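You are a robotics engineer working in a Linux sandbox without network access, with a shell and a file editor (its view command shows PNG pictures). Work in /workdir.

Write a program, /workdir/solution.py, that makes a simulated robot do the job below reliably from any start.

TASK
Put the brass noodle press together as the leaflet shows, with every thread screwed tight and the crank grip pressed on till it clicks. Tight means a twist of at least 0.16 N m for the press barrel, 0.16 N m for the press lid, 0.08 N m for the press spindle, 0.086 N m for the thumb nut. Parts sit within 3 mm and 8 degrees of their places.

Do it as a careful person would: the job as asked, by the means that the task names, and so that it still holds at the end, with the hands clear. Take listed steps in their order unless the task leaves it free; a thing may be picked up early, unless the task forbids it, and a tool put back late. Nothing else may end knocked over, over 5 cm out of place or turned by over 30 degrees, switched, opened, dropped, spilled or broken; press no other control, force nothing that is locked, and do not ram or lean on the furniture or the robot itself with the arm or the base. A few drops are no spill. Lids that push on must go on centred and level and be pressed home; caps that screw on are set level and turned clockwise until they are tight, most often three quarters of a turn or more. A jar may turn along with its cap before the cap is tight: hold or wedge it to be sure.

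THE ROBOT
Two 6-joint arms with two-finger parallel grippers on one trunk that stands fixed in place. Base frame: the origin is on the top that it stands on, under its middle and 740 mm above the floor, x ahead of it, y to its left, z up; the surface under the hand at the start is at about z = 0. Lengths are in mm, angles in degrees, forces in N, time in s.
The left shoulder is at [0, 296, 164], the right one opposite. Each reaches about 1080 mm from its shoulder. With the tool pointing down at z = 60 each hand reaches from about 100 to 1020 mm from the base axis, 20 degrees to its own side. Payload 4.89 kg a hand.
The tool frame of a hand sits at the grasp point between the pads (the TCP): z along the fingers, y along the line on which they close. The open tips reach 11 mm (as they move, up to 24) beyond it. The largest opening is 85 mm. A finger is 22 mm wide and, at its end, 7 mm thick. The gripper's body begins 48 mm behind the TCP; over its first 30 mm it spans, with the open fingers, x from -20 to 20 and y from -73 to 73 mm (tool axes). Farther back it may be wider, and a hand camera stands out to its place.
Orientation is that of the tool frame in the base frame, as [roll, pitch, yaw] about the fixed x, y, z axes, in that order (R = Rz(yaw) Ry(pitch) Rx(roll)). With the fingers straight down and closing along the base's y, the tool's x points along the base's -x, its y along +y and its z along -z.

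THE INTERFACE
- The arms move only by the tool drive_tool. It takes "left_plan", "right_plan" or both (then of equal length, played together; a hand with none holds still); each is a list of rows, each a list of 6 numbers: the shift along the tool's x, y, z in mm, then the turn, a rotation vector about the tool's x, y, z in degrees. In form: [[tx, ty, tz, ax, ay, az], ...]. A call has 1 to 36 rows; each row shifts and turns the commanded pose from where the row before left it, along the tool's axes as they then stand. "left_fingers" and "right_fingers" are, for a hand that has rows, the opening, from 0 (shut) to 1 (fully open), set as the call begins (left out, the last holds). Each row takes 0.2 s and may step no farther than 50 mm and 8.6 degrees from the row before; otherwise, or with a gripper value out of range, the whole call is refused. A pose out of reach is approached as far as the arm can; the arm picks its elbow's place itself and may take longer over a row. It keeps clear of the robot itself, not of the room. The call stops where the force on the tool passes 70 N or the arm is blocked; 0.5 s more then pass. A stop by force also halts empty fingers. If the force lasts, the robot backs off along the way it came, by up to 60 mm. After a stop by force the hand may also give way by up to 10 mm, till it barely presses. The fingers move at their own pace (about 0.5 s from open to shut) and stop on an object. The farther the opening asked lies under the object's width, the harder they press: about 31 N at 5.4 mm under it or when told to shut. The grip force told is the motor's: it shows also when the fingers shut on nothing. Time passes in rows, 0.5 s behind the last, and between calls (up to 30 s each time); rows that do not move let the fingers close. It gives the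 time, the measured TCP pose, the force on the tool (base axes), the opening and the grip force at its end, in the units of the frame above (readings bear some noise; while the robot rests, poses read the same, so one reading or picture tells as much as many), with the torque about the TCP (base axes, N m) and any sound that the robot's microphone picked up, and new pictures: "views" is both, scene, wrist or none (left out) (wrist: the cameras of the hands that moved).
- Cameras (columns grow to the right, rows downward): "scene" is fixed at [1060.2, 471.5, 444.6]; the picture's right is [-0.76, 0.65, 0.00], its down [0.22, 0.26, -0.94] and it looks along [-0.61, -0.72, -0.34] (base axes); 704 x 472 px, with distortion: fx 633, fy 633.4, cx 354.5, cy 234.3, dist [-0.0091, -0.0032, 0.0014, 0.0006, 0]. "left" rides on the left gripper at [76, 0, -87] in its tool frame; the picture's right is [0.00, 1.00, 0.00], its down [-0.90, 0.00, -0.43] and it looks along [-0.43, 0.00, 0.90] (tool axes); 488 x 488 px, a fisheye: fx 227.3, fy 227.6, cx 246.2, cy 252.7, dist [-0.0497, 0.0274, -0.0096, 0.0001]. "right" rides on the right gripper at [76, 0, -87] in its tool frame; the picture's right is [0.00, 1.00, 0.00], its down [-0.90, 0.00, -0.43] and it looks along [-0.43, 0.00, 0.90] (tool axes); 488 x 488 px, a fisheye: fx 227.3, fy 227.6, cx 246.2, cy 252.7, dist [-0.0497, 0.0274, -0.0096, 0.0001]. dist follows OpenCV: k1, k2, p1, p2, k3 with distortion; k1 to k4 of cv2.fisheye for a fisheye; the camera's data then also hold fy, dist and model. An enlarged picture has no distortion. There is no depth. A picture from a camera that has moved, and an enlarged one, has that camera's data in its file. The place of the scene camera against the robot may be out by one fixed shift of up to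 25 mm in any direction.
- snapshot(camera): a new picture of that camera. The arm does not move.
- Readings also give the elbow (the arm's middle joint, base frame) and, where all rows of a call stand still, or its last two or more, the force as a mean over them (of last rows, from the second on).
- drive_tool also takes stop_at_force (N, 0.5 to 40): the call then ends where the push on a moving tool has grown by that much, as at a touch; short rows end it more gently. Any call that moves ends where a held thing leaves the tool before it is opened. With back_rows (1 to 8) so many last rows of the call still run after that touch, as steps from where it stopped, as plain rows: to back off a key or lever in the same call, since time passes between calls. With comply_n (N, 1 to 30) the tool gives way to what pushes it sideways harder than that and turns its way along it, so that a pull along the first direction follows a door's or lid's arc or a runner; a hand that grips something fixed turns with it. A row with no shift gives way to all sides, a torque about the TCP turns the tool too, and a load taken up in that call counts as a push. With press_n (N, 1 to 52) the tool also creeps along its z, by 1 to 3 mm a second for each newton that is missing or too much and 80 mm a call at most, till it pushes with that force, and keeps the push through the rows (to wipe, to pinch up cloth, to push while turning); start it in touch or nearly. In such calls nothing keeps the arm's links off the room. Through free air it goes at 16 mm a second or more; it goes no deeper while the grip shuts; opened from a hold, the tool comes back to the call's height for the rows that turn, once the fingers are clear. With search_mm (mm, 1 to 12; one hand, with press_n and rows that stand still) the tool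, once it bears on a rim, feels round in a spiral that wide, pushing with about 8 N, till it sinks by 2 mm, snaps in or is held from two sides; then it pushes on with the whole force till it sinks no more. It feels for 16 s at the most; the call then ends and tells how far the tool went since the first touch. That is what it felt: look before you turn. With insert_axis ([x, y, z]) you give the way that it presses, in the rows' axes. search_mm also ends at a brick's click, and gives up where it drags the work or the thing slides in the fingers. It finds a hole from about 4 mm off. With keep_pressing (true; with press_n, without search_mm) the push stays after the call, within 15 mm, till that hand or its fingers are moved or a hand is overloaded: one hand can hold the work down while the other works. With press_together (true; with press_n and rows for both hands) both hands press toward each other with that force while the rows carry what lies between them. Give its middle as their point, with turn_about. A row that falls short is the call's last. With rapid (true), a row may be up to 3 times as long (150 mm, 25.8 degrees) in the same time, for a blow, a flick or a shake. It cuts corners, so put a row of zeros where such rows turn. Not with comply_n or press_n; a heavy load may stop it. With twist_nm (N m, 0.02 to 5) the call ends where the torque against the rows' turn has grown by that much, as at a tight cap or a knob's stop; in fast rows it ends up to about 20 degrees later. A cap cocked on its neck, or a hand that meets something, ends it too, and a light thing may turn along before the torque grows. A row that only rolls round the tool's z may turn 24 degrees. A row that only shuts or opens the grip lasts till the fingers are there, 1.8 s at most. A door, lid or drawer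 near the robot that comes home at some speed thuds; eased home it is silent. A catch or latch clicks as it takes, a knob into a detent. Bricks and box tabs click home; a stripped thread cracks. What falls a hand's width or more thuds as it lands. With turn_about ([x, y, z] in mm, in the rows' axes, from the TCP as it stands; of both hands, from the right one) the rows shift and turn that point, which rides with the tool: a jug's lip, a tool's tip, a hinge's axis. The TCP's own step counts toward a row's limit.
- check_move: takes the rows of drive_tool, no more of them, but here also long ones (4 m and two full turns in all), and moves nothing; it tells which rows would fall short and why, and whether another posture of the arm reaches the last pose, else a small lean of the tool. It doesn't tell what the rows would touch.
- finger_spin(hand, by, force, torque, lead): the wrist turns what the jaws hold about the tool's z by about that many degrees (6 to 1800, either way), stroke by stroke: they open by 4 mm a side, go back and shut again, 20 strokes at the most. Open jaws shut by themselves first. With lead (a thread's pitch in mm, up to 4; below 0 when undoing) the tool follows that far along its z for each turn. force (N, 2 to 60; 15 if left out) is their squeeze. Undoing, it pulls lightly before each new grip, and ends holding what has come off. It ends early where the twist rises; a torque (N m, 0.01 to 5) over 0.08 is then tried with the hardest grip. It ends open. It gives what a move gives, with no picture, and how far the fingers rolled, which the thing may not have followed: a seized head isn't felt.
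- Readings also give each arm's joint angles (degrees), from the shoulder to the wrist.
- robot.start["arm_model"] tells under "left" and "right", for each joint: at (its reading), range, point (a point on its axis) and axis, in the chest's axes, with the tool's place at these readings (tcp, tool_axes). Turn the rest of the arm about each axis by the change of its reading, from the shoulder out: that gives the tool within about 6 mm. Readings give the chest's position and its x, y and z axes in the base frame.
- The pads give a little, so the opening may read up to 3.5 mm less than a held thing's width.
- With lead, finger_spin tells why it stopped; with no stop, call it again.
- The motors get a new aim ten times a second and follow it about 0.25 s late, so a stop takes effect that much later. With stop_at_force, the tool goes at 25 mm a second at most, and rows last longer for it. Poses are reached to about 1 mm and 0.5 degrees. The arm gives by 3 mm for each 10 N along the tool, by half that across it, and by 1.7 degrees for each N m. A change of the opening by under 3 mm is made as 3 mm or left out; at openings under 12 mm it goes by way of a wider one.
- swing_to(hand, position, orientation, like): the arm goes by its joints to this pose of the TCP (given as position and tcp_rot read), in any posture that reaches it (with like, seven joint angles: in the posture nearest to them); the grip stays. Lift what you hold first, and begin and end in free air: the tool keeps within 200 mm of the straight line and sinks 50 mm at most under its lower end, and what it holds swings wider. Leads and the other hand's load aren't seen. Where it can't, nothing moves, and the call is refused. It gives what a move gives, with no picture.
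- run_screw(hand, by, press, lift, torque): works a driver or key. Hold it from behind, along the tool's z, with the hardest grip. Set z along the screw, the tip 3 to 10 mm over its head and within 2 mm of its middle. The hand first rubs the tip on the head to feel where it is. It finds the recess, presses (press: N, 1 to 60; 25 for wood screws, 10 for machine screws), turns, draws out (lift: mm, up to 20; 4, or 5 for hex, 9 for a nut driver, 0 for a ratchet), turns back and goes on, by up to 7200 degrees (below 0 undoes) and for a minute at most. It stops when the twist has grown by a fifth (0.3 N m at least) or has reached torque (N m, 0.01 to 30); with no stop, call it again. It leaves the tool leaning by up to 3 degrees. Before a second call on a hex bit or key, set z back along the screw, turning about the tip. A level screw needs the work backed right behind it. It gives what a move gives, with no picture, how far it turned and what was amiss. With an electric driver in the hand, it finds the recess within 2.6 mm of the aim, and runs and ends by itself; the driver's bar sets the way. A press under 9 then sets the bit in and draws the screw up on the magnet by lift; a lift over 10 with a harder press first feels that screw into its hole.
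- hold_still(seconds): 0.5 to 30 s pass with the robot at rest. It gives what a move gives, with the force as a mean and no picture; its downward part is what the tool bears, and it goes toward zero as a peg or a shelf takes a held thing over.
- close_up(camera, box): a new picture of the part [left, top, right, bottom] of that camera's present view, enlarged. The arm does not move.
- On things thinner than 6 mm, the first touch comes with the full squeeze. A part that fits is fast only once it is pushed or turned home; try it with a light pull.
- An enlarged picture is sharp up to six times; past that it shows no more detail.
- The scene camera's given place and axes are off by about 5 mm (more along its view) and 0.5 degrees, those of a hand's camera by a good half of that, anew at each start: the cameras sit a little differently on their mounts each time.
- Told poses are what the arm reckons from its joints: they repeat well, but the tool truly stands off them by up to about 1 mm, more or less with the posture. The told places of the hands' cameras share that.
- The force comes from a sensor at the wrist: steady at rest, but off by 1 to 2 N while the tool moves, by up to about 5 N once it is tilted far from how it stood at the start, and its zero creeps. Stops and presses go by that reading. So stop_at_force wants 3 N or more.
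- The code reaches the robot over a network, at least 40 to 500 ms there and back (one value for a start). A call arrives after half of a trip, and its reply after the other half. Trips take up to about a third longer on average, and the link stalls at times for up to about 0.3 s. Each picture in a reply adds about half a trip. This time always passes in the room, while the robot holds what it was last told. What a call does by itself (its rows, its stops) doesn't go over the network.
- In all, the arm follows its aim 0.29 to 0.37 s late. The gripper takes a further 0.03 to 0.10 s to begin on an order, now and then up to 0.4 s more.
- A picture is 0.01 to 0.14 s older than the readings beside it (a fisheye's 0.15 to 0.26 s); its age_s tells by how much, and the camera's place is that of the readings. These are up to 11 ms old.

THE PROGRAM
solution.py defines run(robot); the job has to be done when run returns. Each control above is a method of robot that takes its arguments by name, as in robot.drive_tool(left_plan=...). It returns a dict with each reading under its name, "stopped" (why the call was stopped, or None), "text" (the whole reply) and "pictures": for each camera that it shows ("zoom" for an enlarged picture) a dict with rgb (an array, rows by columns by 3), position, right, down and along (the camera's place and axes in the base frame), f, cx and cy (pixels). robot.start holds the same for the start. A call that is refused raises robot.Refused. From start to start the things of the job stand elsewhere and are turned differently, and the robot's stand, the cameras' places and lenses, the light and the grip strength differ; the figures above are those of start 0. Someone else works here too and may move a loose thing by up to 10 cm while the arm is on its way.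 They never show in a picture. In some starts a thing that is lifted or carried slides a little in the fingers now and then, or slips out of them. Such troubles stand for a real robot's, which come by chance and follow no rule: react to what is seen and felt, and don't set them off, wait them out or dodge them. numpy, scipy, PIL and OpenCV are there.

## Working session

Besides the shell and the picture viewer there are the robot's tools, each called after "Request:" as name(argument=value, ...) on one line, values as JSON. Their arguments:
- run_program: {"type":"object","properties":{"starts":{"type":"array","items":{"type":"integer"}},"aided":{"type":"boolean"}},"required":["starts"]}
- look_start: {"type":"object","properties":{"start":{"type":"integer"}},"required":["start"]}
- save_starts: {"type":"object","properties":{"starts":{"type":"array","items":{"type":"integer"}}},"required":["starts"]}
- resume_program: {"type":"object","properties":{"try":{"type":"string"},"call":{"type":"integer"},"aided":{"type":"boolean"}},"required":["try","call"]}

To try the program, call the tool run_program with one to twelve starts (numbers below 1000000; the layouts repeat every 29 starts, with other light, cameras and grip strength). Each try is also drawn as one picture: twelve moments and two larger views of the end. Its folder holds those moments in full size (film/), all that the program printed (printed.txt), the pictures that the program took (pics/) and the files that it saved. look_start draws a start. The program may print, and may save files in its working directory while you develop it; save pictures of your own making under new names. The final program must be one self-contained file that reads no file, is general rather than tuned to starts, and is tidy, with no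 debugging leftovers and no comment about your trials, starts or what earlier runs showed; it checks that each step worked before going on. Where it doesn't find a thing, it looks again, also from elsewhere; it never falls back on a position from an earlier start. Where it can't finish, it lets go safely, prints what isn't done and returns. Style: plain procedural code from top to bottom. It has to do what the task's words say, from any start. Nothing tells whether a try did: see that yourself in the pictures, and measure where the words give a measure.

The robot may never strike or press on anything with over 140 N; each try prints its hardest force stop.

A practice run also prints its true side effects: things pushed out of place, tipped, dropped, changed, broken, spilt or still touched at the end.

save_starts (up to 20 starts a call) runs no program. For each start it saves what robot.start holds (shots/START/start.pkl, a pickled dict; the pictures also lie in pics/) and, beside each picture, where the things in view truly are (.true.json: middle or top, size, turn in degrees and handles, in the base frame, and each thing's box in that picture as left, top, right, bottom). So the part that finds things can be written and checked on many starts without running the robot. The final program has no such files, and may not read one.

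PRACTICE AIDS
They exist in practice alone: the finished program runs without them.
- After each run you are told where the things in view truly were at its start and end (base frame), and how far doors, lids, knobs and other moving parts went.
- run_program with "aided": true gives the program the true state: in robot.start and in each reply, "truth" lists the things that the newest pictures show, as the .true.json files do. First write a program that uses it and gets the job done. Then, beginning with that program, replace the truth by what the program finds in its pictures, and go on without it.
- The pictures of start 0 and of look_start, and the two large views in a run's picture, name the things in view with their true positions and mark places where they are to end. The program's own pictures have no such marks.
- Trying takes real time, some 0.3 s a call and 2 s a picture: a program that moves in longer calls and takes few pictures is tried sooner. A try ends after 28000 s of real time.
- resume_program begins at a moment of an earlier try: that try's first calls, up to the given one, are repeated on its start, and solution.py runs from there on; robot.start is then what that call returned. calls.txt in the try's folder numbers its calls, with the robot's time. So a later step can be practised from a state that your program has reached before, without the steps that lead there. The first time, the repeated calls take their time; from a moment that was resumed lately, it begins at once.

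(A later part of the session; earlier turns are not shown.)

```bash
cd /workdir && cat src/a1_head.py src/a2_shapes.py src/b_motion.py
```

```text
"""Assemble the brass noodle press with one arm, guided by its hand camera and its wrist sensor.

Lengths are in mm, angles in degrees. A part's place is the middle of its foot (the crank's: of its square hole).
"""
from itertools import combinations, product

import cv2
import numpy as np
from scipy import ndimage, optimize
from scipy.spatial.transform import Rotation

UP = np.array([0.0, 0.0, 1.0])
BOARD_TOP = 12.0
BOARD_HALF = np.array([360.0, 170.0])
STAND_PLATE = 62.0

ORDER = ['die', 'barrel', 'piston', 'lid', 'spindle', 'crank', 'nut', 'grip']

# width: between the pads; tips, low: height of the finger tips over the foot, upright and tilted;
# belt: (width, height) where it is taken when toppled; bulk: (radius, top) of each tier.
# Heights of the foot on the press: rim, where it first can touch; stop, where it comes to rest; home, when done.
PARTS = {
    'die': dict(width=46.0, tips=8.0, low=4.0, belt=(46, 10), bulk=[(23, 16)],
                rim=68.0, stop=62.0, home=62.0),
    'barrel': dict(width=54.0, tips=62.0, low=62.0, belt=(54, 44), bulk=[(32, 7), (27.5, 85)],
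                   rim=78.0, stop=67.3, home=62.0, pitch=2.0, turns=2.5, twist=0.27),
    'piston': dict(width=16.0, tips=50.0, low=42.0, belt=(16, 40), bulk=[(23, 12), (8, 60.5)],
                   rim=147.0, stop=78.0, home=78.0),
    'lid': dict(width=31.0, tips=17.0, low=16.5, belt=(60, 10), bulk=[(30, 14), (16, 28)],
                rim=147.0, stop=143.3, home=137.4, pitch=2.0, turns=3.0, twist=0.27),
    'spindle': dict(width=25.5, tips=30.0, low=29.0, belt=(26, 33), bulk=[(13, 39.5), (6, 60)],
                    rim=165.0, stop=149.0, home=139.6, pitch=1.5, turns=6.0, twist=0.20),
    'crank': dict(width=18.0, tips=2.5, low=2.5, bulk=[(10, 9)],
                  rim=199.5, stop=179.0, home=179.0),
    'nut': dict(width=25.5, tips=7.0, low=4.0, belt=(26, 11), bulk=[(13, 16)],
                rim=199.5, stop=194.0, home=187.6, pitch=1.0, turns=6.0, twist=0.16),
    'grip': dict(width=22.6, tips=22.0, low=20.0, belt=(23, 29), bulk=[(11.5, 40)],
                 rim=210.0, stop=188.9, home=188.0),
}
TILTS = (-45, 55)    # how far the hand can tilt close over the board
CRANK_ARM = 64.0
CRANK_REST = 20.0

state = {}      # the newest readings
aim = {}        # the commanded pose of each hand
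world = {}      # what has been found: hand, board, leaflet, camera correction
places = {}     # name: (foot, axes) of the stand and of each part, as last seen
fitted = []     # the parts that are on the press


def frame_lines(x0, x1, half, z):
    corners = [(x0, -half, z), (x1, -half, z), (x1, half, z), (x0, half, z)]
    return list(zip(corners, corners[1:] + corners[:1]))


def all_round(shape):
    """A turned shape with the edges that can show from any side: its larger outer corners and its flanks."""
    corners = [(0, shape['profile'][0][1]), *shape['profile'], (0, shape['profile'][-1][1])]
    rings = [b for a, b, c in zip(corners, corners[1:], corners[2:])
             if b[0] > 5 and (b[0] - a[0]) * (c[1] - b[1]) > (b[1] - a[1]) * (c[0] - b[0])]
    return dict(shape, rings=rings, flanks=[(a, b) for a, b in zip(corners, corners[1:]) if b[1] > a[1] + 3])


# profile: (radius, height) corners of the turned body, which may stand off at axis; rings, flanks, lines: its edges;
# pivot: where it is gripped; wobble: how far it can lean between the pads; tint: its colour against the felt's;
# sure: the share of its outline that has to show.
SHAPES = {
    'stand': dict(profile=[(42, 58), (42, 62), (27, 62), (27, 68), (23.6, 68), (23.6, 62), (18.7, 62), (18.7, 58)],
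                  rings=[(42, 62), (18.7, 62)]),
    'die': dict(profile=[(23, 0), (23, 16), (20.5, 16), (20.5, 3)],
                rings=[(23, 16), (20.5, 16), (20.4, 3.2), (1, 3.2)], pivot=[0, 0, 12], tint=[0.2, 0.15, 0]),
    'barrel': dict(profile=[(23.5, 7), (27.5, 7), (27.5, 0), (32, 0), (32, 9), (27, 9), (27, 85), (24.5, 85),
                            (23.5, 83.3), (23.5, 7)],
                   rings=[(27, 85), (24.5, 85), (23.5, 83.3), (32, 9)], flanks=[((27, 9), (27, 85))],
                   pivot=[0, 0, 73], tint=[0.44, -0.75, -1]),
    'piston': dict(profile=[(22, 0), (23, 1.5), (23, 12), (8, 12), (8, 60.5)],
                   rings=[(23, 12), (8, 60.5), (23, 1.5)], flanks=[((8, 12), (8, 60.5))],
                   pivot=[0, 0, 55], wobble=3, tint=[0.2, 0.11, 0.7]),
    'stem': dict(rings=[(8, 60.5)], pivot=[0, 0, 60]),
    'lid': dict(profile=[(5.3, 10), (27.5, 10), (27.5, 0), (30, 0), (30, 14), (15.7, 14), (15.7, 28), (6.3, 28),
                         (5.3, 26.4), (5.3, 10)],
                rings=[(30, 14), (6.3, 28), (5.3, 26.4)], pivot=[0, 0, 22], tint=[0.33, -0.36, 0.45]),
    'spindle': dict(profile=[(5, 0), (5, 26.4), (12.9, 26.4), (12.9, 39.4), (4.1, 39.4), (4.1, 47), (3, 48.3),
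                             (3, 59), (2, 60)],
                    rings=[(12.9, 39.4), (2, 60), (12.9, 26.4)], flanks=[((3, 49), (3, 59)), ((5, 2), (5, 26))],
                    pivot=[0, 0, 35], wobble=3, tint=[0.22, 0.1, 0.3]),
    'crank': dict(profile=[(3.5, 0), (3.5, 20), (2.5, 22)], axis=[CRANK_ARM, 0, 9],
                  rings=[(2.5, 22)], flanks=[((3.5, 0), (3.5, 20))],
                  lines=frame_lines(-11, 73.2, 8.85, 9) + frame_lines(-4.35, 4.3, 4.45, 9),
                  pivot=[10, 0, 6], tint=[0.24, 0.06, 0.3], sure=0.6),
    'nut': dict(profile=[(3.3, 0), (8, 0), (8, 5), (12.85, 5), (12.85, 16), (3.3, 16), (3.3, 0)],
                rings=[(12.85, 16), (3.3, 16), (12.85, 5)], pivot=[0, 0, 11], tint=[0.38, -0.42, 0.25]),
    'grip': dict(profile=[(10, 0), (10, 22), (11.6, 32), (7, 40)], rings=[(11.6, 32), (7, 40), (10, 0)],
                 flanks=[((10, 0), (10, 22)), ((10, 22), (11.6, 32)), ((11.6, 32), (7, 40))],
                 pivot=[0, 0, 32], wobble=3, tint=[1.1, -0.08, -0.6]),
}
SHAPES['square'] = dict(profile=SHAPES['spindle']['profile'], lines=frame_lines(-4.08, 4.08, 4.08, 39.5)
                        + frame_lines(-4.08, 4.08, 4.08, 47) + frame_lines(-3, 3, 3, 48.3))
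SHAPES['pin'] = dict(SHAPES['crank'], lines=frame_lines(40, 72.8, 8.85, 9)[:3])
SHAPES.update({'whole ' + name: SHAPES[name] if name == 'crank' else all_round(SHAPES[name]) for name in ORDER})
SHAPES['whole spindle'].update(flanks=SHAPES['whole spindle']['flanks'][1:], sure=0.36)
FAINT = 0.04    # a colour gradient of this size counts as half an edge
# ---------------------------------------------------------------- moving

def read(reply):
    state.update(reply)
    world['clicked'] = world.get('clicked') or 'snap' in reply['text'] or 'click' in reply['text']
    return reply


def reading(name):
    return state[world['hand'] + '_' + name]


def measured(hand=None):
    hand = hand or world['hand']
    turn = Rotation.from_euler('xyz', state[hand + '_tcp_rot'], degrees=True)
    return np.array(state[hand + '_position'], float), turn.as_matrix()


def level(yaw):
    return np.array([np.cos(np.radians(yaw)), np.sin(np.radians(yaw)), 0.0])


def spun(yaw):
    return np.column_stack([level(yaw), level(yaw + 90), UP])


def yaw_of(axes):
    return np.degrees(np.arctan2(axes[1, 0], axes[0, 0]))


def lean_of(axes):
    return np.degrees(np.arccos(np.clip(axes[2, 2], -1, 1)))


def lean_toward(axes, yaw):
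    return np.degrees(np.arctan2(axes[:, 2] @ level(yaw), axes[2, 2]))


def wrap(angle, period=360.0):
    return (angle + period / 2) % period - period / 2


def facing(yaw, tilt=0.0):
    """Tool axes with the fingers down and closing level; a tilt leans the wrist toward the yaw."""
    c, s = np.cos(np.radians(tilt)), np.sin(np.radians(tilt))
    return spun(yaw) @ np.array([[-c, 0, -s], [0, 1, 0], [s, 0, -c]])


def side_of(hand):
    return 1 if hand == 'right' else -1


def angles_of(hand=None):
    """Yaw and tilt of the commanded pose, the yaw counted as the wrist is wound."""
    hand = hand or world['hand']
    axes, joints = aim[hand][1], state[hand + '_joint angles']
    wound = side_of(hand) * (joints[0] - joints[6])
    yaw = np.degrees(np.arctan2(-axes[0, 1], axes[1, 1]))
    return wound + wrap(yaw - wound), np.degrees(np.arcsin(axes[2, 0]))


def tip_reach(opening):
    """How far the finger tips stand out beyond the TCP."""
    return float(np.interp(opening, [0, 10, 25, 40, 55, 70, 85], [24, 24.2, 23.8, 22.4, 19.8, 16.2, 10.9]))


def follow(robot, poses, opening=None, hand=None, **options):
    """Drive through these poses, as a rule one row each. Gives False if a call was stopped."""
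    hand = hand or world['hand']
    rows, (place, axes) = [], aim[hand]
    for next_place, next_axes in poses:
        turn = Rotation.from_matrix(axes.T @ next_axes).as_rotvec(degrees=True)
        shift = axes.T @ (next_place - place)
        only_rolls = np.abs(turn[:2]).max() < 4e-4 and np.linalg.norm(shift) < 0.95
        count = int(np.linalg.norm(turn) / (24.0 if only_rolls else 8.5)) + 1
        for _ in range(count):
            row = np.r_[axes.T @ (next_place - place), turn] / count
            rows.append([round(float(v), 3) + 0.0 for v in row])
            axes = axes @ Rotation.from_rotvec(turn / count, degrees=True).as_matrix()
        place, axes = next_place, next_axes
    if opening is not None:
        options[hand + '_fingers'] = float(np.clip(opening / 85, 0, 1))
    for first in range(0, len(rows), 36):
        reply = read(robot.drive_tool(**{hand + '_plan': rows[first:first + 36]}, **options))
        if reply['stopped']:
            break
    now = measured(hand)
    if reply['stopped'] or 'press_n' in options or np.linalg.norm(now[0] - place) > 4.0:
        aim[hand] = now
    else:
        aim[hand] = (now[0] if len(rows) > 1 and not any(rows[-1]) else place, axes)
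    return not reply['stopped']


def line(start, end, step):
    """Poses on the straight way between two (place, yaw, tilt). An upright hand does the rest of a long roll last."""
    start, end = np.r_[start[0], start[1:]], np.r_[end[0], end[1:]]
    length, roll = np.linalg.norm((end - start)[:3]), end[3] - start[3]
    if start[4] == end[4] == 0:
        count = int(np.ceil(length / step))
        corner = np.r_[end[:3], start[3] + np.clip(roll, -8.4 * count, 8.4 * count), 0.0]
        legs = [(start, corner, count), (corner, end, int(np.ceil(abs(end[3] - corner[3]) / 23.9 - 1e-6)))]
    else:
        legs = [(start, end, int(np.ceil(max(length / step, np.hypot(roll, end[4] - start[4]) / 8.4))))]
    way = [a + (b - a) * (i + 1) / count for a, b, count in legs for i in range(count)]
    return [(w[:3], facing(w[3], w[4])) for w in way]


def stance(hand=None):
    """The commanded pose as (place, yaw, tilt)."""
    yaw, tilt = angles_of(hand)
    return aim[hand or world['hand']][0], yaw, tilt if abs(tilt) > 1 else 0.0


def move(robot, place, yaw, tilt=0.0, step=40.0, rest=0, hand=None, **options):
    """Go straight to a pose and stand still there for some rows."""
    end = (np.array(place, float), yaw, tilt)
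    poses = line(stance(hand), end, step)[:-1] + [(end[0], facing(yaw, tilt))] * (1 + rest)
    return follow(robot, poses, hand=hand, **options)


def straight(start, end, step):
    count = max(1, int(np.ceil(np.linalg.norm(end - start) / step)))
    return [start + (end - start) * (i + 1) / count for i in range(count)]


def shift(robot, place, step=40.0, rest=0, **options):
    """Go straight to a place without turning."""
    start, axes = aim[world['hand']]
    return follow(robot, [(p, axes) for p in straight(start, place, step) + [place] * rest], **options)


def rise(robot, height, **options):
    return shift(robot, aim[world['hand']][0] + height * UP, **options)


def rise_to(robot, height, **options):
    if aim[world['hand']][0][2] < height - 1:
        rise(robot, height - aim[world['hand']][0][2], **options)


def set_fingers(robot, opening):
    follow(robot, [aim[world['hand']]], opening)
    return reading('width')


# ---------------------------------------------------------------- keeping clear

def heading_of(wrist, hand=None):
    """Direction of the arm's plane with the middle of the wrist there."""
    hand = hand or world['hand']
    d = wrist - world['base'][hand]
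    offset = np.arcsin(min(1.0, 134 / np.hypot(d[0], d[1])))
    return np.degrees(np.arctan2(d[1], d[0]) - side_of(hand) * offset)


def hand_balls(opening):
    """Balls (x, y, z, radius) in the tool frame that cover the fingers, the gripper and its camera."""
    half, tip = opening / 2, tip_reach(opening)
    balls = [(0, 0, -75, 32), (76, 0, -92, 28), (45, 0, -112, 22), (-45, 0, -100, 30)]
    balls += [(0, 0, z, 45) for z in (-115, -160, -205)]
    for s in (-1, 1):
        balls += [(x, s * (half + 3.5), tip - 3.5, 3.5) for x in (-7.5, 0, 7.5)]
        balls += [(x, s * (half + 7), tip - z, 7) for x in (-4.5, 4.5) for z in (13, 24, 35)]
        balls += [(x, s * (half + 10), tip - 52, 12) for x in (-9, 9)]
        balls += [(0, s * min(half + 18, 52), tip - 70, 21)]
    return np.array(balls, float)


def arm_balls(place, axes):
    """Balls that cover the arm from the shoulder to the wrist, its heading, and the reach it has to spare."""
    hand = world['hand']
    base, wrist = world['base'][hand], place - 242 * axes[:, 2]
    heading = heading_of(wrist)
    ahead, left = level(heading), level(heading + 90)
    inward = side_of(hand) * left
    link = np.cross(axes[:, 2], left)
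    knee = wrist - 100 * link / np.linalg.norm(link)
    out, up = (knee - base) @ ahead, (knee - base)[2]
    span = np.hypot(out, up)
    lift = np.arctan2(up, out) + np.arccos(np.clip((425 ** 2 + span ** 2 - 392 ** 2) / (850 * span), -1, 1))
    upper = np.cos(lift) * ahead + np.sin(lift) * UP
    elbow, end = base + 425 * upper + 7 * inward, knee - 127 * inward
    balls = [(*(base + 138 * inward + s * upper), 54 if s < 100 else 45) for s in range(0, 425, 15)]
    for a, b, count in ((elbow, end, 10), (end, knee, 4), (knee, wrist, 3)):
        balls += [(*(a + s * (b - a)), 52) for s in np.linspace(0, 1, count)]
    return np.array(balls), heading, min(817 - span, span - 200)


def leaflet_points(middle, yaw):
    """Points on the leaflet's leaning face and on the strut behind it."""
    face = [(x, -94 + 148 * t, 5 + 258 * t) for x in np.linspace(-210, 210, 29) for t in np.linspace(0, 1, 16)]
    strut = [(x, 92 - 72 * t, 200 * t) for x in np.linspace(-120, 120, 9) for t in np.linspace(0.4, 1, 9)]
    return middle + np.array(face + strut) @ spun(yaw).T


def leaflet_gap(place, axes, hand_shape):
    """Room left between the leaflet and the arm, its shoulder drum and the hand."""
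    if 'leaflet' not in world:
        return 100.0
    points, hand = world['leaflet'], world['hand']
    balls, heading, _ = arm_balls(place, axes)
    big = hand_shape[hand_shape[:, 3] > 15]
    balls = np.vstack([balls, np.c_[place + big[:, :3] @ axes.T, big[:, 3]]])
    gap = (np.linalg.norm(points[:, None] - balls[:, :3], axis=2) - balls[:, 3]).min()
    d = (points - world['base'][hand]) @ spun(heading)
    radial, axial = np.hypot(d[:, 0], d[:, 2]) - 62, side_of(hand) * d[:, 1] - 208
    drum = np.where((radial > 0) & (axial > 0), np.hypot(radial, axial), np.maximum(radial, axial))
    return min(gap, drum.min())


def fixtures():
    """Posts (x, y, radius, top) that cover the stand and the wooden holders of the board."""
    middle, yaw = world['board']
    posts = [(x, y - 10, 24, 28) for x in (-53, 0, 53) for y in (-53, 0, 53)]
    posts += [(130, 70, 22, 40), (280, 10, 4, 34), (220, 20, 4, 30)]
    posts += [(x, y, 6, 20) for x in (173, 223) for y in (-92, -80, -68)]
    posts = np.array(posts, float)
    posts[:, :2] = middle[:2] + posts[:, :2] @ spun(yaw)[:2, :2].T
    return np.vstack([posts, [*places['stand'][0][:2], 43, 68]])


def balls_of(name, pose):
    """Balls (x, y, z, radius) that cover a part."""
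    if name == 'crank':
        balls = [(x, y, 4.5, 5.5) for x in np.linspace(-7, 69, 9) for y in (-4.5, 4.5)] + [(CRANK_ARM, 0, 27, 4)]
    else:
        balls, bottom = [], 0.0
        for radius, top in PARTS[name]['bulk']:
            size = min(radius, 6.0)
            heights = np.linspace(bottom + size, max(top - size, bottom + size), 1 + int((top - bottom) / 10))
            balls += [(*((radius - size) * level(a))[:2], z, size) for z in heights for a in range(0, 360, 45)]
            bottom = top
    balls = np.array(balls)
    return np.c_[pose[0] + balls[:, :3] @ pose[1].T, balls[:, 3]]


def base_of(name, pose):
    """The point under the middle of a part, as high as its lowest point."""
    balls = balls_of(name, pose)
    return np.r_[(balls[:, :2].min(axis=0) + balls[:, :2].max(axis=0)) / 2, (balls[:, 2] - balls[:, 3]).min()]


def posts_of(name):
    foot, axes = places[name]
    if name == 'crank' or lean_of(axes) > 5:
        return [(x, y, radius, z + radius) for x, y, z, radius in balls_of(name, places[name])]
    return [(foot[0], foot[1], radius, foot[2] + top) for radius, top in PARTS[name]['bulk']]


def obstacles(skip=None):
    posts = [post for name in ORDER if name in places and name != skip for post in posts_of(name)]
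    return np.vstack([fixtures(), np.reshape(posts, (-1, 4))])


def post_gaps(balls, posts):
    """Room between each ball and each post."""
    beside = np.linalg.norm(balls[:, None, :2] - posts[:, :2], axis=2) - posts[:, 2]
    above = balls[:, 2:3] - posts[:, 3]
    return np.where((beside > 0) & (above > 0), np.hypot(beside, above), np.maximum(beside, above)) - balls[:, 3:]


def sight_gaps(points, eye, posts):
    """How far the line from each of these points to the camera stays from all posts."""
    ways = points + np.linspace(0, 0.7, 40)[:, None, None] * (eye - points)
    return np.min([post_gaps(np.c_[way, np.zeros(len(way))], posts).min(axis=1) for way in ways], axis=0)


def arm_strain(place, yaw, tilt, posts):
    """What the arm lacks at this pose in reach, in turn of the wrist and in room, as a cost."""
    axes = facing(yaw, tilt)
    arm, heading, spare = arm_balls(place, axes)
    room = min(post_gaps(arm, posts).min(), (arm[:, 2] - arm[:, 3]).min() - BOARD_TOP)
    return (2 * max(0, 10 - leaflet_gap(place, axes, hand_balls(85))) + 10 * max(0, 15 - min(spare, room))
            + 0.01 * abs(yaw - heading) + 10 * max(0, abs(yaw - heading) - 171 + 0.2 * abs(tilt)))


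def hand_strain(place, yaw, tilt, opening, posts):
    """What the hand lacks in room at this pose, as a cost."""
    shape = hand_balls(opening)
    gap = post_gaps(np.c_[place + shape[:, :3] @ facing(yaw, tilt).T, shape[:, 3]], posts).min()
    return 0.3 * max(0, 15 - gap) + 8 * max(0, 4 - gap)


def travel(robot, place, yaw, tilt=0.0, held=None, rest=0, **options):
    """Go up, over and down to a pose, no higher than it takes to pass over everything."""
    start, end = stance(), (np.array(place, float), yaw, tilt)
    posts = obstacles(held and held['name'])
    shape = hand_balls(max(reading('width'), options.get('opening') or 0))
    if held:
        shape = np.vstack([shape, balls_of(held['name'], held['pose'])])
    floor, step = 0.0, 30.0 if held else 40.0
    way = [(start[0], facing(*start[1:]))] + line(start, end, step)
    for point, axes in way + [((a[0] + b[0]) / 2, a[1]) for a, b in zip(way, way[1:])]:
        balls = np.c_[point + shape[:, :3] @ axes.T, shape[:, 3]]
        near = np.linalg.norm(balls[:, None, :2] - posts[:, :2], axis=2) < posts[:, 2] + balls[:, 3:] + 10
        tops = np.where(near, posts[:, 3], BOARD_TOP).max(axis=1)
        floor = max(floor, point[2] + (tops + 8 - balls[:, 2] + balls[:, 3]).max())
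    above = [(np.r_[p[:2], max(p[2], floor)], *angles) for p, *angles in (start, end)]
    poses = line(start, above[0], step) + line(above[0], above[1], step) + line(above[1], end, step)
    return follow(robot, poses[:-1] + [(end[0], facing(yaw, tilt))] * (1 + rest), **options)
```

```bash
cd /workdir && cat src/c1_fit.py src/c2_find.py
```

```text
# ---------------------------------------------------------------- fitting a shape to the edges in a picture

def camera_axes(picture):
    return np.column_stack([picture['right'], picture['down'], picture['along']])


def view_of(picture):
    """A picture of the hand camera, placed by the hand's pose at that time and the camera's measured mount."""
    picture = {'fingers': (*measured(), reading('width')), 'edges': {}, **picture}
    (place, tool, _), (eye, turn) = picture['fingers'], world['mount']
    return dict(picture, position=place + tool @ eye, axes=tool @ turn @ tool.T @ camera_axes(picture))


def view_from(place, tool):
    """The hand camera as it would stand with the hand at this pose."""
    eye, turn = world['mount']
    return dict(world['lens'], position=place + tool @ eye, axes=tool @ turn @ world['lens']['axes'],
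                fingers=(place, tool, 85.0))


def snap(robot):
    return view_of(read(robot.snapshot(camera=world['hand']))['pictures'][world['hand']])


def zoom(robot, middle, radius):
    """An enlarged picture of a ball round this point."""
    view = view_from(*measured())
    half = np.clip(radius * scale_of(view, middle), 41, 130)
    u, v = np.clip(pixels(view, middle), half, world['lens']['size'] - half)
    box = [int(round(x)) for x in (u - half, v - half, u + half, v + half)]
    return view_of(read(robot.close_up(camera=world['hand'], box=box))['pictures']['zoom'])


def pixels(view, points):
    d = (points - view['position']) @ view['axes']
    if view.get('model') == 'fisheye':
        off = np.hypot(d[..., 0], d[..., 1]) + 1e-9
        angle = np.arctan2(off, d[..., 2])
        scale = angle * np.polyval([*view['dist'][::-1], 1], angle ** 2) / off
    else:
        scale = 1 / np.maximum(d[..., 2], 1.0)
    return d[..., :2] * scale[..., None] * [view['f'], view.get('fy', view['f'])] + [view['cx'], view['cy']]


def sample(image, where):
    """The picture's values at these pixels; zero outside."""
    count = where.size // 2
    grid = np.zeros((count // 1000 + 1, 1000, 2), np.float32)
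    grid.reshape(-1, 2)[:count] = where.reshape(-1, 2)
    values = cv2.remap(image, grid, None, cv2.INTER_LINEAR).reshape(-1, *image.shape[2:])
    return values[:count].reshape(where.shape[:-1] + image.shape[2:])


def edge_field(image, blur):
    """Per pixel: the doubled angle of the colour gradient as a vector no longer than 1, and the gradient's size."""
    smooth = cv2.GaussianBlur(np.sqrt(image.astype(np.float32) + 10), (0, 0), blur)
    gx, gy = (cv2.Sobel(smooth, cv2.CV_32F, dx, 1 - dx) * blur / 8 for dx in (1, 0))
    c, s = (gx * gx - gy * gy).sum(axis=2), 2 * (gx * gy).sum(axis=2)
    power = np.hypot(c, s)
    return np.dstack([c / (power + FAINT ** 2), s / (power + FAINT ** 2), np.sqrt(power)])


def edges_of(view, blur):
    blur = max(1.0, round(blur * 2) / 2)
    if blur not in view['edges']:
        view['edges'][blur] = edge_field(view['rgb'], blur)
    return view['edges'][blur]


def solid_of(name):
    """The part's turned body as a table over radius and height, four cells to the mm."""
    shape = SHAPES[name]
    if 'solid' not in shape:
        corners = np.array([(0, shape['profile'][0][1]), *shape['profile'], (0, shape['profile'][-1][1])])
        table = cv2.fillPoly(np.zeros((420, 200), np.uint8), [np.round(4 * corners).astype(np.int32)], 1)
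        shape['solid'] = cv2.erode(table, np.ones((3, 3), np.uint8))
    return shape['solid']


def outline(name, pose, view, every=1):
    """Points on the edges of a part that this view shows, and the edges' directions, in the part's own frame."""
    shape, (foot, axes) = SHAPES[name], pose
    axis = np.array(shape.get('axis', [0.0, 0.0, 0.0]))
    eye = (view['position'] - foot) @ axes
    points, ways, lines = [], [], [np.array(ends, float) for ends in shape.get('lines', [])]
    for radius, height in shape.get('rings', []):
        angles = np.linspace(0, 2 * np.pi, int(16 + 2.5 * radius), endpoint=False)
        c, s = np.cos(angles), np.sin(angles)
        points.append(axis + np.c_[radius * c, radius * s, 0 * c + height])
        ways.append(np.c_[-s, c, 0 * c])
    for (r0, z0), (r1, z1) in shape.get('flanks', []):
        x, y, z = eye - axis
        graze = (r0 + (z - z0) * (r1 - r0) / (z1 - z0)) / np.hypot(x, y)
        for side in (-1, 1) if abs(graze) < 1 else ():
            out = level(np.degrees(np.arctan2(y, x) + side * np.arccos(graze)))
            lines.append(axis + np.array([r0 * out + z0 * UP, r1 * out + z1 * UP]))
    for a, b in lines:
        length = np.linalg.norm(b - a)
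        count = int(np.clip(length / 1.5, 3, 30))
        points.append(a + np.outer((np.arange(count) + 0.5) / count, b - a))
        ways.append(np.tile((b - a) / length, (count, 1)))
    points, ways = np.vstack(points)[::every], np.vstack(ways)[::every]
    rays = (eye - points) / np.linalg.norm(eye - points, axis=1, keepdims=True)
    path = points[:, None] + rays[:, None] * np.arange(0.8, 110, 0.8)[:, None]
    hidden = np.zeros(path.shape[:2], bool)
    if 'profile' in shape:
        d = path - axis
        hidden |= sample(solid_of(name), 4 * np.stack([np.hypot(d[..., 0], d[..., 1]), d[..., 2]], -1)) > 0
    if view['fingers']:
        place, tool, opening = view['fingers']
        x, y, z = np.moveaxis((foot + path @ axes.T - place) @ tool, -1, 0)
        back = tip_reach(opening) + 0.5 - z
        hidden |= (back > 0) & (abs(y) > opening / 2 - 0.5) & (abs(y) < opening / 2 + 9 + 0.4 * back) & (
            abs(x) < np.where(back < 25, 12, 19))
        hidden |= (z < -46) & (abs(x) < 24)
    at = pixels(view, foot + points @ axes.T)
    shown = ~hidden.any(axis=1) & (at.min(axis=1) > 3) & (at.max(axis=1) < len(view['rgb']) - 4)
    return points[shown], ways[shown]


def traced(view, pose, points, ways):
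    """Pixels of these outline points and the normals of the outline there."""
    foot, axes = pose
    at, ahead = (pixels(view, foot[..., None, :] + p @ axes.T) for p in (points, points + 0.1 * ways))
    normals = (ahead - at)[..., ::-1] * [1, -1]
    return at, normals / (np.linalg.norm(normals, axis=-1, keepdims=True) + 1e-9)


def agreement(field, normals):
    """How well the edges run along the outline: 1 for a clear edge in line with it."""
    nx, ny = normals[..., 0], normals[..., 1]
    along = field[..., 0] * (nx * nx - ny * ny) + field[..., 1] * 2 * nx * ny
    return np.maximum(along, 0) ** 4 / (np.hypot(field[..., 0], field[..., 1]) ** 3 + 1e-6)


def scale_of(view, point):
    """Pixels to the mm."""
    return view['f'] / np.linalg.norm(point - view['position'])


def sweep(name, pose, views, shifts, grain):
    """The outline's agreement with the pictures for each of these shifts of a pose."""
    scores, count = 0.0, 1
    for view in views:
        points, ways = outline(name, pose, view, 1 + int(grain))
        if len(points):
            at, normals = traced(view, (pose[0] + shifts, pose[1]), points, ways)
            field = edges_of(view, grain * scale_of(view, pose[0]))
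            scores, count = scores + agreement(sample(field, at), normals).sum(axis=1), count + len(points)
    return scores / count + np.zeros(len(shifts))


def nudged(name, pose, change):
    """A pose shifted (mm) and turned (degrees) in its own axes, about the place where it is gripped."""
    pivot = np.array(SHAPES[name].get('pivot', [0, 0, 0]))
    axes = pose[1] @ Rotation.from_rotvec(change[3:], degrees=True).as_matrix()
    return pose[0] + pose[1] @ (change[:3] + pivot) - axes @ pivot, axes


def edge_offsets(view, at, normals, window):
    """How far along each normal the nearest matching edge lies (pixels), and how clear it is."""
    steps = np.arange(-np.ceil(window) - 1, np.ceil(window) + 1.1, 0.5)
    field = sample(edges_of(view, 1.0), at[:, None] + steps[:, None] * normals[:, None])
    size, clear = field[..., 2], agreement(field, normals[:, None])
    peaks = (size[:, 1:-1] >= size[:, :-2]) & (size[:, 1:-1] > size[:, 2:])
    merit = peaks * (clear * size ** 0.5 * np.exp(-0.5 * (steps / window) ** 2))[:, 1:-1]
    rows, best = np.arange(len(at)), merit.argmax(axis=1) + 1
    a, b, c = size[rows, best - 1], size[rows, best], size[rows, best + 1]
    offsets = steps[best] + np.clip(0.25 * (c - a) / (2 * b - a - c + 1e-9), -0.5, 0.5)
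    return offsets, clear[rows, best] * peaks[rows, best - 1]


def settle(name, pose, views, spread):
    """Draw the outline onto the edges, each freedom of the pose held to about its spread (mm, degrees).
    Gives the pose and the share of the outline that lies on edges."""
    spread, change, share = np.array(spread, float), np.zeros(6), 0.0
    for reach in (1.2, 1.0, 0.8, 0.6, 0.45, 0.35, 0.3, 0.3):
        now = nudged(name, pose, change)
        normal, pull, hits = np.eye(6), -change / np.maximum(spread, 1e-9), []
        for view in views:
            points, ways = outline(name, now, view)
            if len(points) < 5:
                continue
            at, normals = traced(view, now, points, ways)
            window = max(1.2, reach * scale_of(view, now[0]))
            offsets, clear = edge_offsets(view, at, normals, window)
            moved = [traced(view, nudged(name, pose, change + 0.01 * d), points, ways)[0] for d in np.diag(spread)]
            slopes = (100 * (np.array(moved) - at) * normals).sum(axis=2)
            weights = clear / (1 + (2 * offsets / window) ** 2) ** 2 * 150 / (window ** 2 * len(points))
            normal += (slopes * weights) @ slopes.T
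            pull += (slopes * weights) @ offsets
            hits += list(clear * (abs(offsets) < window))
        change += spread * np.linalg.solve(normal, pull)
        share = sum(hits) / max(len(hits), 40)
    return nudged(name, pose, change), share


def locate(name, pose, views, span):
    """Find a part within this span of a pose: shifts (mm) and turns (degrees) about its own axes."""
    wide = [2 * s for s in span[:3] if s > 1]
    step = max(0.8, (np.prod(wide) / 1500) ** (1 / max(1, len(wide))))
    ranges = [np.linspace(-s, s, 2 * int(s / d + 0.4) + 1) * (s / d > 0.6) for s, d in zip(span, [step] * 3 + [3] * 3)]
    shifts, turns = (np.stack(np.meshgrid(*part), -1).reshape(-1, 3) for part in (ranges[:3], ranges[3:]))
    found = []
    for turn in turns:
        turned = nudged(name, pose, np.r_[0, 0, 0, turn])
        scores = sweep(name, turned, views, shifts @ pose[1].T, 0.5 * step)
        found.append((scores.max(), turned[0] + pose[1] @ shifts[scores.argmax()], turned[1]))
    found.sort(key=lambda f: -f[0])
    if step > 1.3:
        return locate(name, found[0][1:], views, np.minimum(span, [1.5 * step] * 3 + [3] * 3))
    return max((settle(name, f[1:], views, span) for f in found[:2]), key=lambda result: result[1])


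# ---------------------------------------------------------------- finding things in wide views

def greenness(view):
    """Per pixel: 1 on the board's felt, -1 off it, 0 where it is too dark to tell."""
    if 'green' not in view:
        r, g, b = np.moveaxis(cv2.GaussianBlur(view['rgb'].astype(np.float32), (0, 0), 0.8), 2, 0)
        total = r + g + b
        green = (2 * g - r - b > 0.065 * total) & (g - r > -0.025 * total)
        view['green'] = (np.where(green, 1, -1) * (total > 100)).astype(np.float32)
    return view['green']


def flat_grid(xs, ys, z):
    x, y = np.meshgrid(xs, ys, indexing='ij')
    return np.dstack([x, y, 0 * x + z])


def find_board(views):
    """The middle and the yaw, but for half a turn, of the rectangle that takes in the most green; or None."""
    best, steps = (0.45, None), np.arange(-700.0, 701, 8)
    grid = flat_grid(steps, steps, BOARD_TOP)
    for yaw in np.arange(0, 180, 2.0):
        points = grid @ spun(yaw).T + [550, 0, 0]
        votes = np.array([sample(greenness(view), pixels(view, points)) for view in views])
        green = np.maximum(votes, 0).sum(axis=0) / np.maximum(abs(votes).sum(axis=0), 1)
        cover = cv2.blur(green, tuple(int(n) for n in BOARD_HALF[::-1] / 4), borderType=cv2.BORDER_CONSTANT)
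        if cover.max() > best[0]:
            best = (cover.max(), (points.reshape(-1, 3)[cover.argmax()] * [1, 1, 0], yaw))
    return best[1]


def in_sight(view, points):
    """Whether these points lie well inside the hand camera's picture and clear of the gripper."""
    tool = view['fingers'][1]
    rays = points - view['position']
    rays /= np.linalg.norm(rays, axis=-1, keepdims=True)
    x, y, z = np.moveaxis(rays @ tool, -1, 0)
    behind_hand = (x < -1.5 * z) | ((x < -0.56 * z) & (abs(y) > 0.3 * z))
    return (rays @ view['axes'][:, 2] > 0.4) & (rays[..., 2] < -0.55) & ~behind_hand


def tint_of(view, points):
    """Mean colour at these points against the felt's: logarithms of red over green, blue over green, and green."""
    felt = np.median(view['rgb'][greenness(view) > 0], axis=0) if (greenness(view) > 0).any() else 100.0
    r, g, b = np.moveaxis(np.log((sample(view['rgb'], pixels(view, points)).mean(axis=-2) + 8) / (felt + 8)), -1, 0)
    return np.stack([r - g, b - g, g], -1)


def sketch(name):
    """For a search from afar: points and directions of a standing part's top edges, and points within them."""
    shape = SHAPES[name]
    if name == 'crank':
        edges = [(np.add(a, t * np.subtract(b, a)), np.subtract(b, a) / np.linalg.norm(np.subtract(b, a)))
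                 for a, b in shape['lines'] for t in np.linspace(0.2, 0.8, 2 + int(abs(b[0] - a[0]) / 12))]
        within = [(x, 0, 9) for x in (-8, 10, 25, 40, 55, 69)]
    else:
        edges = [(radius * level(a) + height * UP, level(a + 90)) for radius, height in shape['rings'][:2]
                 for a in np.linspace(0, 360, int(4 + radius), endpoint=False)]
        radius, height = shape['rings'][0]
        within = [0.65 * radius * level(a) + height * UP for a in range(0, 360, 60)]
    return np.array([e[0] for e in edges]), np.array([e[1] for e in edges]), np.array(within, float)


def likely_poses(name, view):
    """Poses on the board or close beside it at which a wide view shows something like the part, the best first."""
    middle, yaw = world['board']
    grid = flat_grid(*(np.arange(-half - 45, half + 46, 2.5) for half in BOARD_HALF), BOARD_TOP)
    grid[(abs(grid[..., :2]) > BOARD_HALF + 2).any(axis=2), 2] = 0
    feet, (points, ways, within) = middle + grid @ spun(yaw).T, sketch(name)
    scores, turns = np.zeros(feet.shape[:2]), np.zeros(feet.shape[:2])
    for turn in np.arange(yaw, yaw + 360, 6 if name == 'crank' else 360):
        axes = spun(turn)
        cells = np.argwhere(np.ones(scores.shape, bool))
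        for point in within @ axes.T:
            tops = feet[tuple(cells.T)] + point
            cells = cells[in_sight(view, tops) & (sample(greenness(view), pixels(view, tops)) < 0.5)]
        if len(cells):
            cells = tuple(cells.T)
            at, normals = traced(view, (feet[cells], axes), points, ways)
            odd = (tint_of(view, feet[cells][:, None] + within @ axes.T) - SHAPES[name]['tint']) / [0.15, 0.25, 0.6]
            score = agreement(sample(edges_of(view, 1.0), at), normals).mean(axis=1)
            score *= 0.25 + 0.75 * np.exp(-0.5 * (odd ** 2).sum(axis=1))
            turns[cells] = np.where(score > scores[cells], turn, turns[cells])
            scores[cells] = np.maximum(score, scores[cells])
    peaks = np.argwhere((scores == ndimage.maximum_filter(scores, 9)) & (scores > 0.3))
    return [(feet[i, j], spun(turns[i, j]), scores[i, j]) for i, j in sorted(peaks, key=lambda p: -scores[tuple(p)])]


def fit_border(views, images, rim, middle, yaw, stages):
    """Place and yaw at which the images step up most across a rim, given as (point, way inward), and that step.
    Each stage tries shifts up to so far, in steps so long, and seven turns of so many degrees either way."""
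    points, inward = (np.array([edge[k] for edge in rim], float) for k in (0, 1))
    for far, step, turn in stages:
        steps = np.arange(-far, far + 1, step)
        spots, tries = flat_grid(steps, steps, 0).reshape(-1, 1, 3) + middle, []
        for angle in yaw + turn * np.arange(-7, 8):
            inner, outer = (spots + (points + s * (1.5 + 0.7 * step) * inward) @ spun(angle).T for s in (1, -1))
            scores = sum((np.clip(sample(image, pixels(view, inner)) - sample(image, pixels(view, outer)), 0, 1)
                          * in_sight(view, outer)).mean(axis=1) for view, image in zip(views, images))
            tries.append((spots[scores.argmax(), 0], angle, scores.max()))
        middle, yaw, score = max(tries, key=lambda t: t[2])
    return middle, yaw, score


def true_up_board(views):
    """Fit the felt's border closely, and turn the board's frame so that its wooden holders lie where they belong."""
    (x, y), z = BOARD_HALF, BOARD_TOP
    rim = [((t * x, s * y, z), (0, -s, 0)) for s in (-1, 1) for t in np.linspace(-0.95, 0.95, 16)]
    rim += [((s * x, t * y, z), (-s, 0, 0)) for s in (-1, 1) for t in np.linspace(-0.9, 0.9, 8)]
    images = [greenness(view) / 2 for view in views]
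    middle, yaw, _ = fit_border(views, images, rim, *world['board'], [(24, 4, 0.7), (4, 1, 0.15)])
    holders = [(130 + a, 70 + b, 40) for a in (-10, 10) for b in (-10, 10)]
    holders += [(a, b, 20) for a in (173, 223) for b in (-93, -67)]
    green = {}
    for angle in (yaw, yaw + 180):
        points = middle + np.array(holders) @ spun(angle).T
        votes = np.concatenate([sample(greenness(v), pixels(v, points))[in_sight(v, points)] for v in views])
        green[angle] = votes.sum() / (len(votes) + 1)
    world['board'] = (middle, wrap(min(green, key=green.get)))


def find_leaflet(views):
    """Fit the lower part of the leaflet's pale face against the wood round it. Gives whether it showed."""
    slope = np.array([0, 148, 258]) / np.hypot(148, 258)
    rim = [((x, -97, 5), slope) for x in np.linspace(-200, 200, 12)]
    rim += [((side * 210, -97, 5) + s * slope, (-side, 0, 0)) for side in (-1, 1) for s in np.linspace(8, 120, 6)]
    images = [np.float32(3.3 * np.log((view['rgb'][..., 2] + 8.0) / (view['rgb'][..., 0] + 8.0))) for view in views]
    middle, yaw = world['board']
    middle, yaw, score = fit_border(views, images, rim, middle + 320 * level(yaw + 90), yaw, [(100, 5, 2.5), (8, 1, 0.5)])
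    log('leaflet', middle, yaw, score)
    if score > 0.5:
        world['leaflet'] = leaflet_points(middle, yaw)
    return score > 0.5
```

```bash
cd /workdir && cat src/c3_see.py
```

```text
# ---------------------------------------------------------------- looking

def part_zoom(robot, name, pose, margin):
    balls = balls_of(name, pose)
    view = view_from(*measured())
    middle = (balls[:, :3].min(axis=0) + balls[:, :3].max(axis=0)) / 2
    across = np.linalg.norm(pixels(view, balls[:, :3]) - pixels(view, middle), axis=1).max() / scale_of(view, middle)
    return zoom(robot, middle, across + 6 + margin)


def clear_enough(name, share):
    return share > SHAPES[name].get('sure', 0.5)


def see_loose(robot, name, pose, reach, any_level=False):
    """Look closely for a part within this reach of a pose, at its height or on any level that it may stand on.
    Gives its pose and the share of its outline that shows."""
    (foot, axes), (middle, yaw) = pose, world['board']
    over = (abs((foot - middle) @ spun(yaw))[:2] - BOARD_HALF).max()
    levels = [BOARD_TOP] * int(over < 15) + [0.0] * int(over > -15) + [CRANK_REST] * int(name == 'crank')
    levels = [z for z in levels if any_level or abs(z - foot[2]) < 2.5] or [foot[2]]
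    view, lean = part_zoom(robot, name, pose, reach), 1.0 if lean_of(axes) > 2 else 0.0
    ray = foot + axes @ SHAPES[name]['pivot'] - view['position']
    span = [reach, reach, 0.5, lean, lean, min(reach, 6) * (name == 'crank')]
    fits = [locate(name, (foot + ray * (z - foot[2]) / ray[2], axes), [view], span) for z in levels]
    pose, share = max(fits, key=lambda fit: fit[1])
    log('loose', name, pose[0].round(1), round(share, 2), miss(name, pose))
    return pose, share


def in_hand(name, pose, share):
    """How a part at this pose lies in the hand: its pose in the tool frame and the hand's tilt that sets it upright."""
    place, tool = measured()
    axes = tool.T @ pose[1]
    tilt = np.degrees(np.arctan2(axes[0, 2], -axes[2, 2]))
    return dict(name=name, pose=(tool.T @ (pose[0] - place), axes), share=share, tilt=tilt if abs(tilt) > 2.5 else 0.0)


def pose_of(held):
    place, tool = measured()
    return place + tool @ held['pose'][0], tool @ held['pose'][1]


def see_taken(robot, name):
    """How the part lies in the fingers that have just shut on it."""
    foot, axes = places[name]
    if name != 'crank':
        closing = measured()[1][:, 1]
        ahead = np.cross(closing, axes[:, 2]) / np.linalg.norm(np.cross(closing, axes[:, 2]))
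        axes = np.column_stack([ahead, np.cross(axes[:, 2], ahead), axes[:, 2]])
    view = part_zoom(robot, name, (foot, axes), 4)
    loose, sunk = (6.0, 1.0) if lean_of(axes) > 2 else (SHAPES[name].get('wobble', 0.4), 0.3)
    pose, share = locate(name, (foot, axes), [view], [1.5, 1.5, sunk, loose, loose, 2.0 * (name == 'crank')])
    log('taken', name, round(share, 2), 'lean', round(lean_of(pose[1]), 1), 'in tool', in_hand(name, pose, 0)['pose'][0].round(2))
    if share < 0.4:
        pose = (foot, axes)
    held = in_hand(name, pose, share)
    if name == 'spindle':
        held['square'] = yaw_of(locate('square', pose, [view], [0.3, 0.3, 0.3, 0, 0, 45])[0][1]) - angles_of()[0]
    return held


def see_held(robot, held):
    """Measure the carried part again, as it may have slid."""
    name, pose = held['name'], pose_of(held)
    view, loose = part_zoom(robot, name, pose, 6), SHAPES[name].get('wobble', 0.4)
    fits = [settle(name, pose, [view], [0.7, 0.3, 1, loose / 3, 1.5, 0.5 * (name == 'crank')])]
    for span in ([1, 0.5, 6, loose, 9, 0.5], [5, 1, 12, loose, 18, 0.5]):
        if max(share for _, share in fits) < (0.85 if len(fits) == 1 else 0.7) * held['share']:
            fits.append(locate(name, pose, [view], span))
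    found, share = max(fits, key=lambda fit: fit[1])
    d = (found[0] - pose[0]) @ pose[1]
    log('SLID' if np.linalg.norm(d) > 1.5 or share < 0.5 else 'held', name, d.round(1), 'lean', round(lean_of(found[1]), 1), round(share, 2), len(fits))
    if share > 0.4:
        held.update(in_hand(name, found, held['share']))


def see_on_press(robot, name):
    """Look at the part's seat from two sides. Notes where the part stands there, and gives whether it does."""
    part, target = PARTS[name], world['target']
    top = max([post[3] for other in fitted for post in posts_of(other)] + [part['stop'] + part['bulk'][-1][1]])
    pose = (np.r_[target[:2], part['home']], spun(world['crank yaw'] if name == 'crank' else 0))
    heading, views = heading_of(target), []
    for side in (-90, 90) if angles_of()[0] < heading else (90, -90):
        travel(robot, np.r_[target[:2], top + 45], heading + side, opening=85, rest=1)
        views.append(part_zoom(robot, name, pose, 8))
    shape, droop = 'stem' if name == 'piston' else name, 9 if name == 'crank' else 1
    found, share = locate(shape, pose, views, [3, 3, 3, 1, droop, 5 * (name == 'crank')])
    if share < 0.48:
        half = (part['rim'] - part['home']) / 2
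        found, share = locate(name, (pose[0] + half * UP, pose[1]), views, [6, 6, half + 4, 9, 9, 0])
    log('on press', name, (found[0] - pose[0]).round(2), 'lean', round(lean_of(found[1]), 1), round(share, 2))
    places.pop(name, None)
    if share < 0.48:
        return False
    places[name] = found
    if name == 'spindle':
        world['square'] = yaw_of(locate('square', found, views, [0.3, 0.3, 0.3, 0, 0, 45])[0][1])
    return True


def see_pin(robot):
    """Measure the crank's pin from two sides and make it the target."""
    pose = (np.r_[places['nut'][0][:2], PARTS['crank']['home']], spun(yaw_of(places['crank'][1])))
    pin = np.array([CRANK_ARM, 0, 31])
    world['target'] = pose[0] + pose[1] @ pin
    heading, views = heading_of(world['target']), []
    for side in (-90, 90) if angles_of()[0] < heading else (90, -90):
        travel(robot, world['target'] + 45 * UP, heading + side, opening=85, rest=1)
        views.append(zoom(robot, world['target'] - 12 * UP, 32))
    for turn in (6, 45):
        found, share = locate('pin', pose, views, [1, 1, 1, 1, 1, turn])
        log('pin', (found[0] + found[1] @ pin).round(1), round(share, 2), round(yaw_of(found[1]), 1))
        if share > 0.5:
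            places['crank'], world['target'] = found, found[0] + found[1] @ pin
            break


def viewpoints():
    """Poses (place, yaw, tilt) high over the board that the arm can take up with room to spare."""
    (middle, board_yaw), posts, shape, poses = world['board'], obstacles(), hand_balls(85), []
    for along in (-260, -130, 0, 130, 260):
        eye = middle + along * level(board_yaw) + 357 * UP
        for turn, tilt in [(turn, tilt) for turn in (0, 90, 180, 270) for tilt in (0, 25)]:
            yaw = heading_of(eye) + wrap(board_yaw + turn - heading_of(eye))
            axes = facing(yaw, tilt)
            place = eye - axes @ world['mount'][0]
            _, heading, spare = arm_balls(place, axes)
            clear = post_gaps(np.c_[place + shape[:, :3] @ axes.T, shape[:, 3]], posts).min()
            if min(spare, clear, leaflet_gap(place, axes, shape)) > 12 and abs(yaw - heading) < 150:
                poses.append((place, yaw, tilt))
    return poses


def claimed(name, pose, view):
    """Whether another thing stands at this pose or between it and the camera."""
    top, posts = pose[0] + pose[1] @ SHAPES[name]['pivot'], obstacles(name)
    return sight_gaps(top[None], view['position'], posts[posts[:, 2] > 6])[0] < -2


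def survey(robot):
    """Look over the board from one viewpoint after another till all loose parts are found standing on it.
    The first views are kept, to tell later what has changed."""
    middle, yaw = world['board']
    cells = np.vstack([flat_grid(np.linspace(-390, 390, 27), np.linspace(-195, 195, 14), z).reshape(-1, 3)
                       for z in (BOARD_TOP, 90)]) @ spun(yaw).T + middle
    rise_to(robot, 265)
    poses, need, kept = viewpoints(), np.ones(len(cells)), world.setdefault('overviews', [])
    press = np.array([[*places['stand'][0][:2], 40, 200]])
    seen = [in_sight(view, cells) * (300 / np.linalg.norm(cells - view['position'], axis=1)).clip(0, 1) ** 2
            * (sight_gaps(cells, view['position'], press) > 0)
            for view in [view_from(place, facing(*angles)) for place, *angles in poses]]
    for _ in range(min(7, len(poses))):
        if all(name in places for name in ORDER) and len(kept) >= 4:
            break
        best = int(np.argmax([need @ cover for cover in seen]))
        need *= 1 - 0.9 * seen.pop(best)
        viewpoint = poses.pop(best)
        travel(robot, *viewpoint, opening=85, rest=1)
        view = snap(robot)
        if len(kept) < 4:
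            kept.append((viewpoint, view))
        for name in [name for name in ORDER if name not in places]:
            guesses = [pose[:2] for pose in likely_poses(name, view) if not claimed(name, pose, view)][:3]
            rest = middle + spun(yaw) @ [160, -80, CRANK_REST]
            if name == 'crank' and in_sight(view, rest + np.outer([-10, 75], level(yaw))).all():
                guesses.insert(0, (rest, spun(yaw)))
            for guess in guesses:
                pose, share = see_loose(robot, name, guess, 9, any_level=True)
                if clear_enough(name, share):
                    places[name] = pose
                    break
    log('SURVEY' if any(n not in places for n in ORDER) else 'survey', 'missing', [n for n in ORDER if n not in places])


def calibrate(sightings):
    """Put the camera's mount right so that all sightings of the stand's plate, as (view, middle), agree."""
    def misses(guess):
        turn, rows = Rotation.from_rotvec(guess[3:6], degrees=True).as_matrix(), [guess[:3] / 3, guess[3:6] / 0.3]
        for view, plate in sightings:
            tool, ray = view['fingers'][1], plate - view['position']
            off = view['position'] + tool @ (guess[:3] + turn @ tool.T @ ray) - np.r_[guess[6:], STAND_PLATE]
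            rows.append((off - 0.7 * ray * (off @ ray) / (ray @ ray)) / 0.15)
        return np.concatenate(rows)

    result = optimize.least_squares(misses, np.r_[np.zeros(6), sightings[-1][1][:2]], loss='soft_l1', f_scale=3)
    log('calibrate', result.x.round(2), (0.15 * abs(result.fun[6:]).max()).round(2), len(sightings))
    world['mount'] = (world['mount'][0] + result.x[:3], Rotation.from_rotvec(result.x[3:6], degrees=True).as_matrix())
    world['target'] = np.r_[result.x[6:], 0]
    places['stand'] = (world['target'], np.eye(3))


def look_around(robot):
    """Find the board, the stand, the leaflet and the parts, and measure the hand camera on the way."""
    pictures = robot.start['pictures']
    views = [dict(picture, axes=camera_axes(picture)) for picture in pictures.values()]
    board = find_board(views)
    hand, other = ('left', 'right') if board and board[0][1] > 0 else ('right', 'left')
    (place, tool), camera = measured(hand), pictures[hand]
    world.update(hand=hand, mount=(tool.T @ (camera['position'] - place), np.eye(3)),
                 lens=dict(camera, axes=tool.T @ camera_axes(camera), size=len(camera['rgb'])))
    move(robot, np.r_[aim[other][0][:2], max(360, aim[other][0][2])], 0, hand=other)
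    move(robot, world['base'][other] * [1, 1, 0] + [390, 0, 360], 0, hand=other)
    rise_to(robot, 330)
    for y in (-300, -50, 200):
        if board is None:
            move(robot, [500, y, 400], 0, rest=1)
            views.append(snap(robot))
            board = find_board(views)
    if board is None:
        return False
    world['board'], stand, reach = board, board[0], [40, 40, 12]
    heading, sightings, views = heading_of(stand), [], []
    for height, turn in ((300, 0), (200, 120), (120, 120), (120, 0), (120, -120), (200, -120)):
        if height < 200 and not sightings:
            return False
        move(robot, np.r_[(stand - 70 * (height > 250) * level(heading))[:2], height], heading + turn, rest=1)
        view = zoom(robot, stand + STAND_PLATE * UP, 42 + reach[0])
        pose, share = locate('stand', (stand, np.eye(3)), [view], [*reach, 0, 0, 0])
        log('stand', pose[0].round(1), round(share, 2))
        if share > 0.6:
            sightings.append((view, pose[0] + STAND_PLATE * UP))
            stand, reach = pose[0], [16, 16, 4]
        if height >= 200:
            views.append(snap(robot))
    if len(sightings) < 4:
        return False
    calibrate(sightings)
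    views = [view_of(view) for view in views]
    true_up_board(views)
    log('board', world['board'])
    if not find_leaflet(views):
        move(robot, np.r_[world['board'][0][:2], 330], heading + wrap(world['board'][1] - 90 - heading), rest=1)
        find_leaflet(views + [snap(robot)])
    survey(robot)
    return True
```

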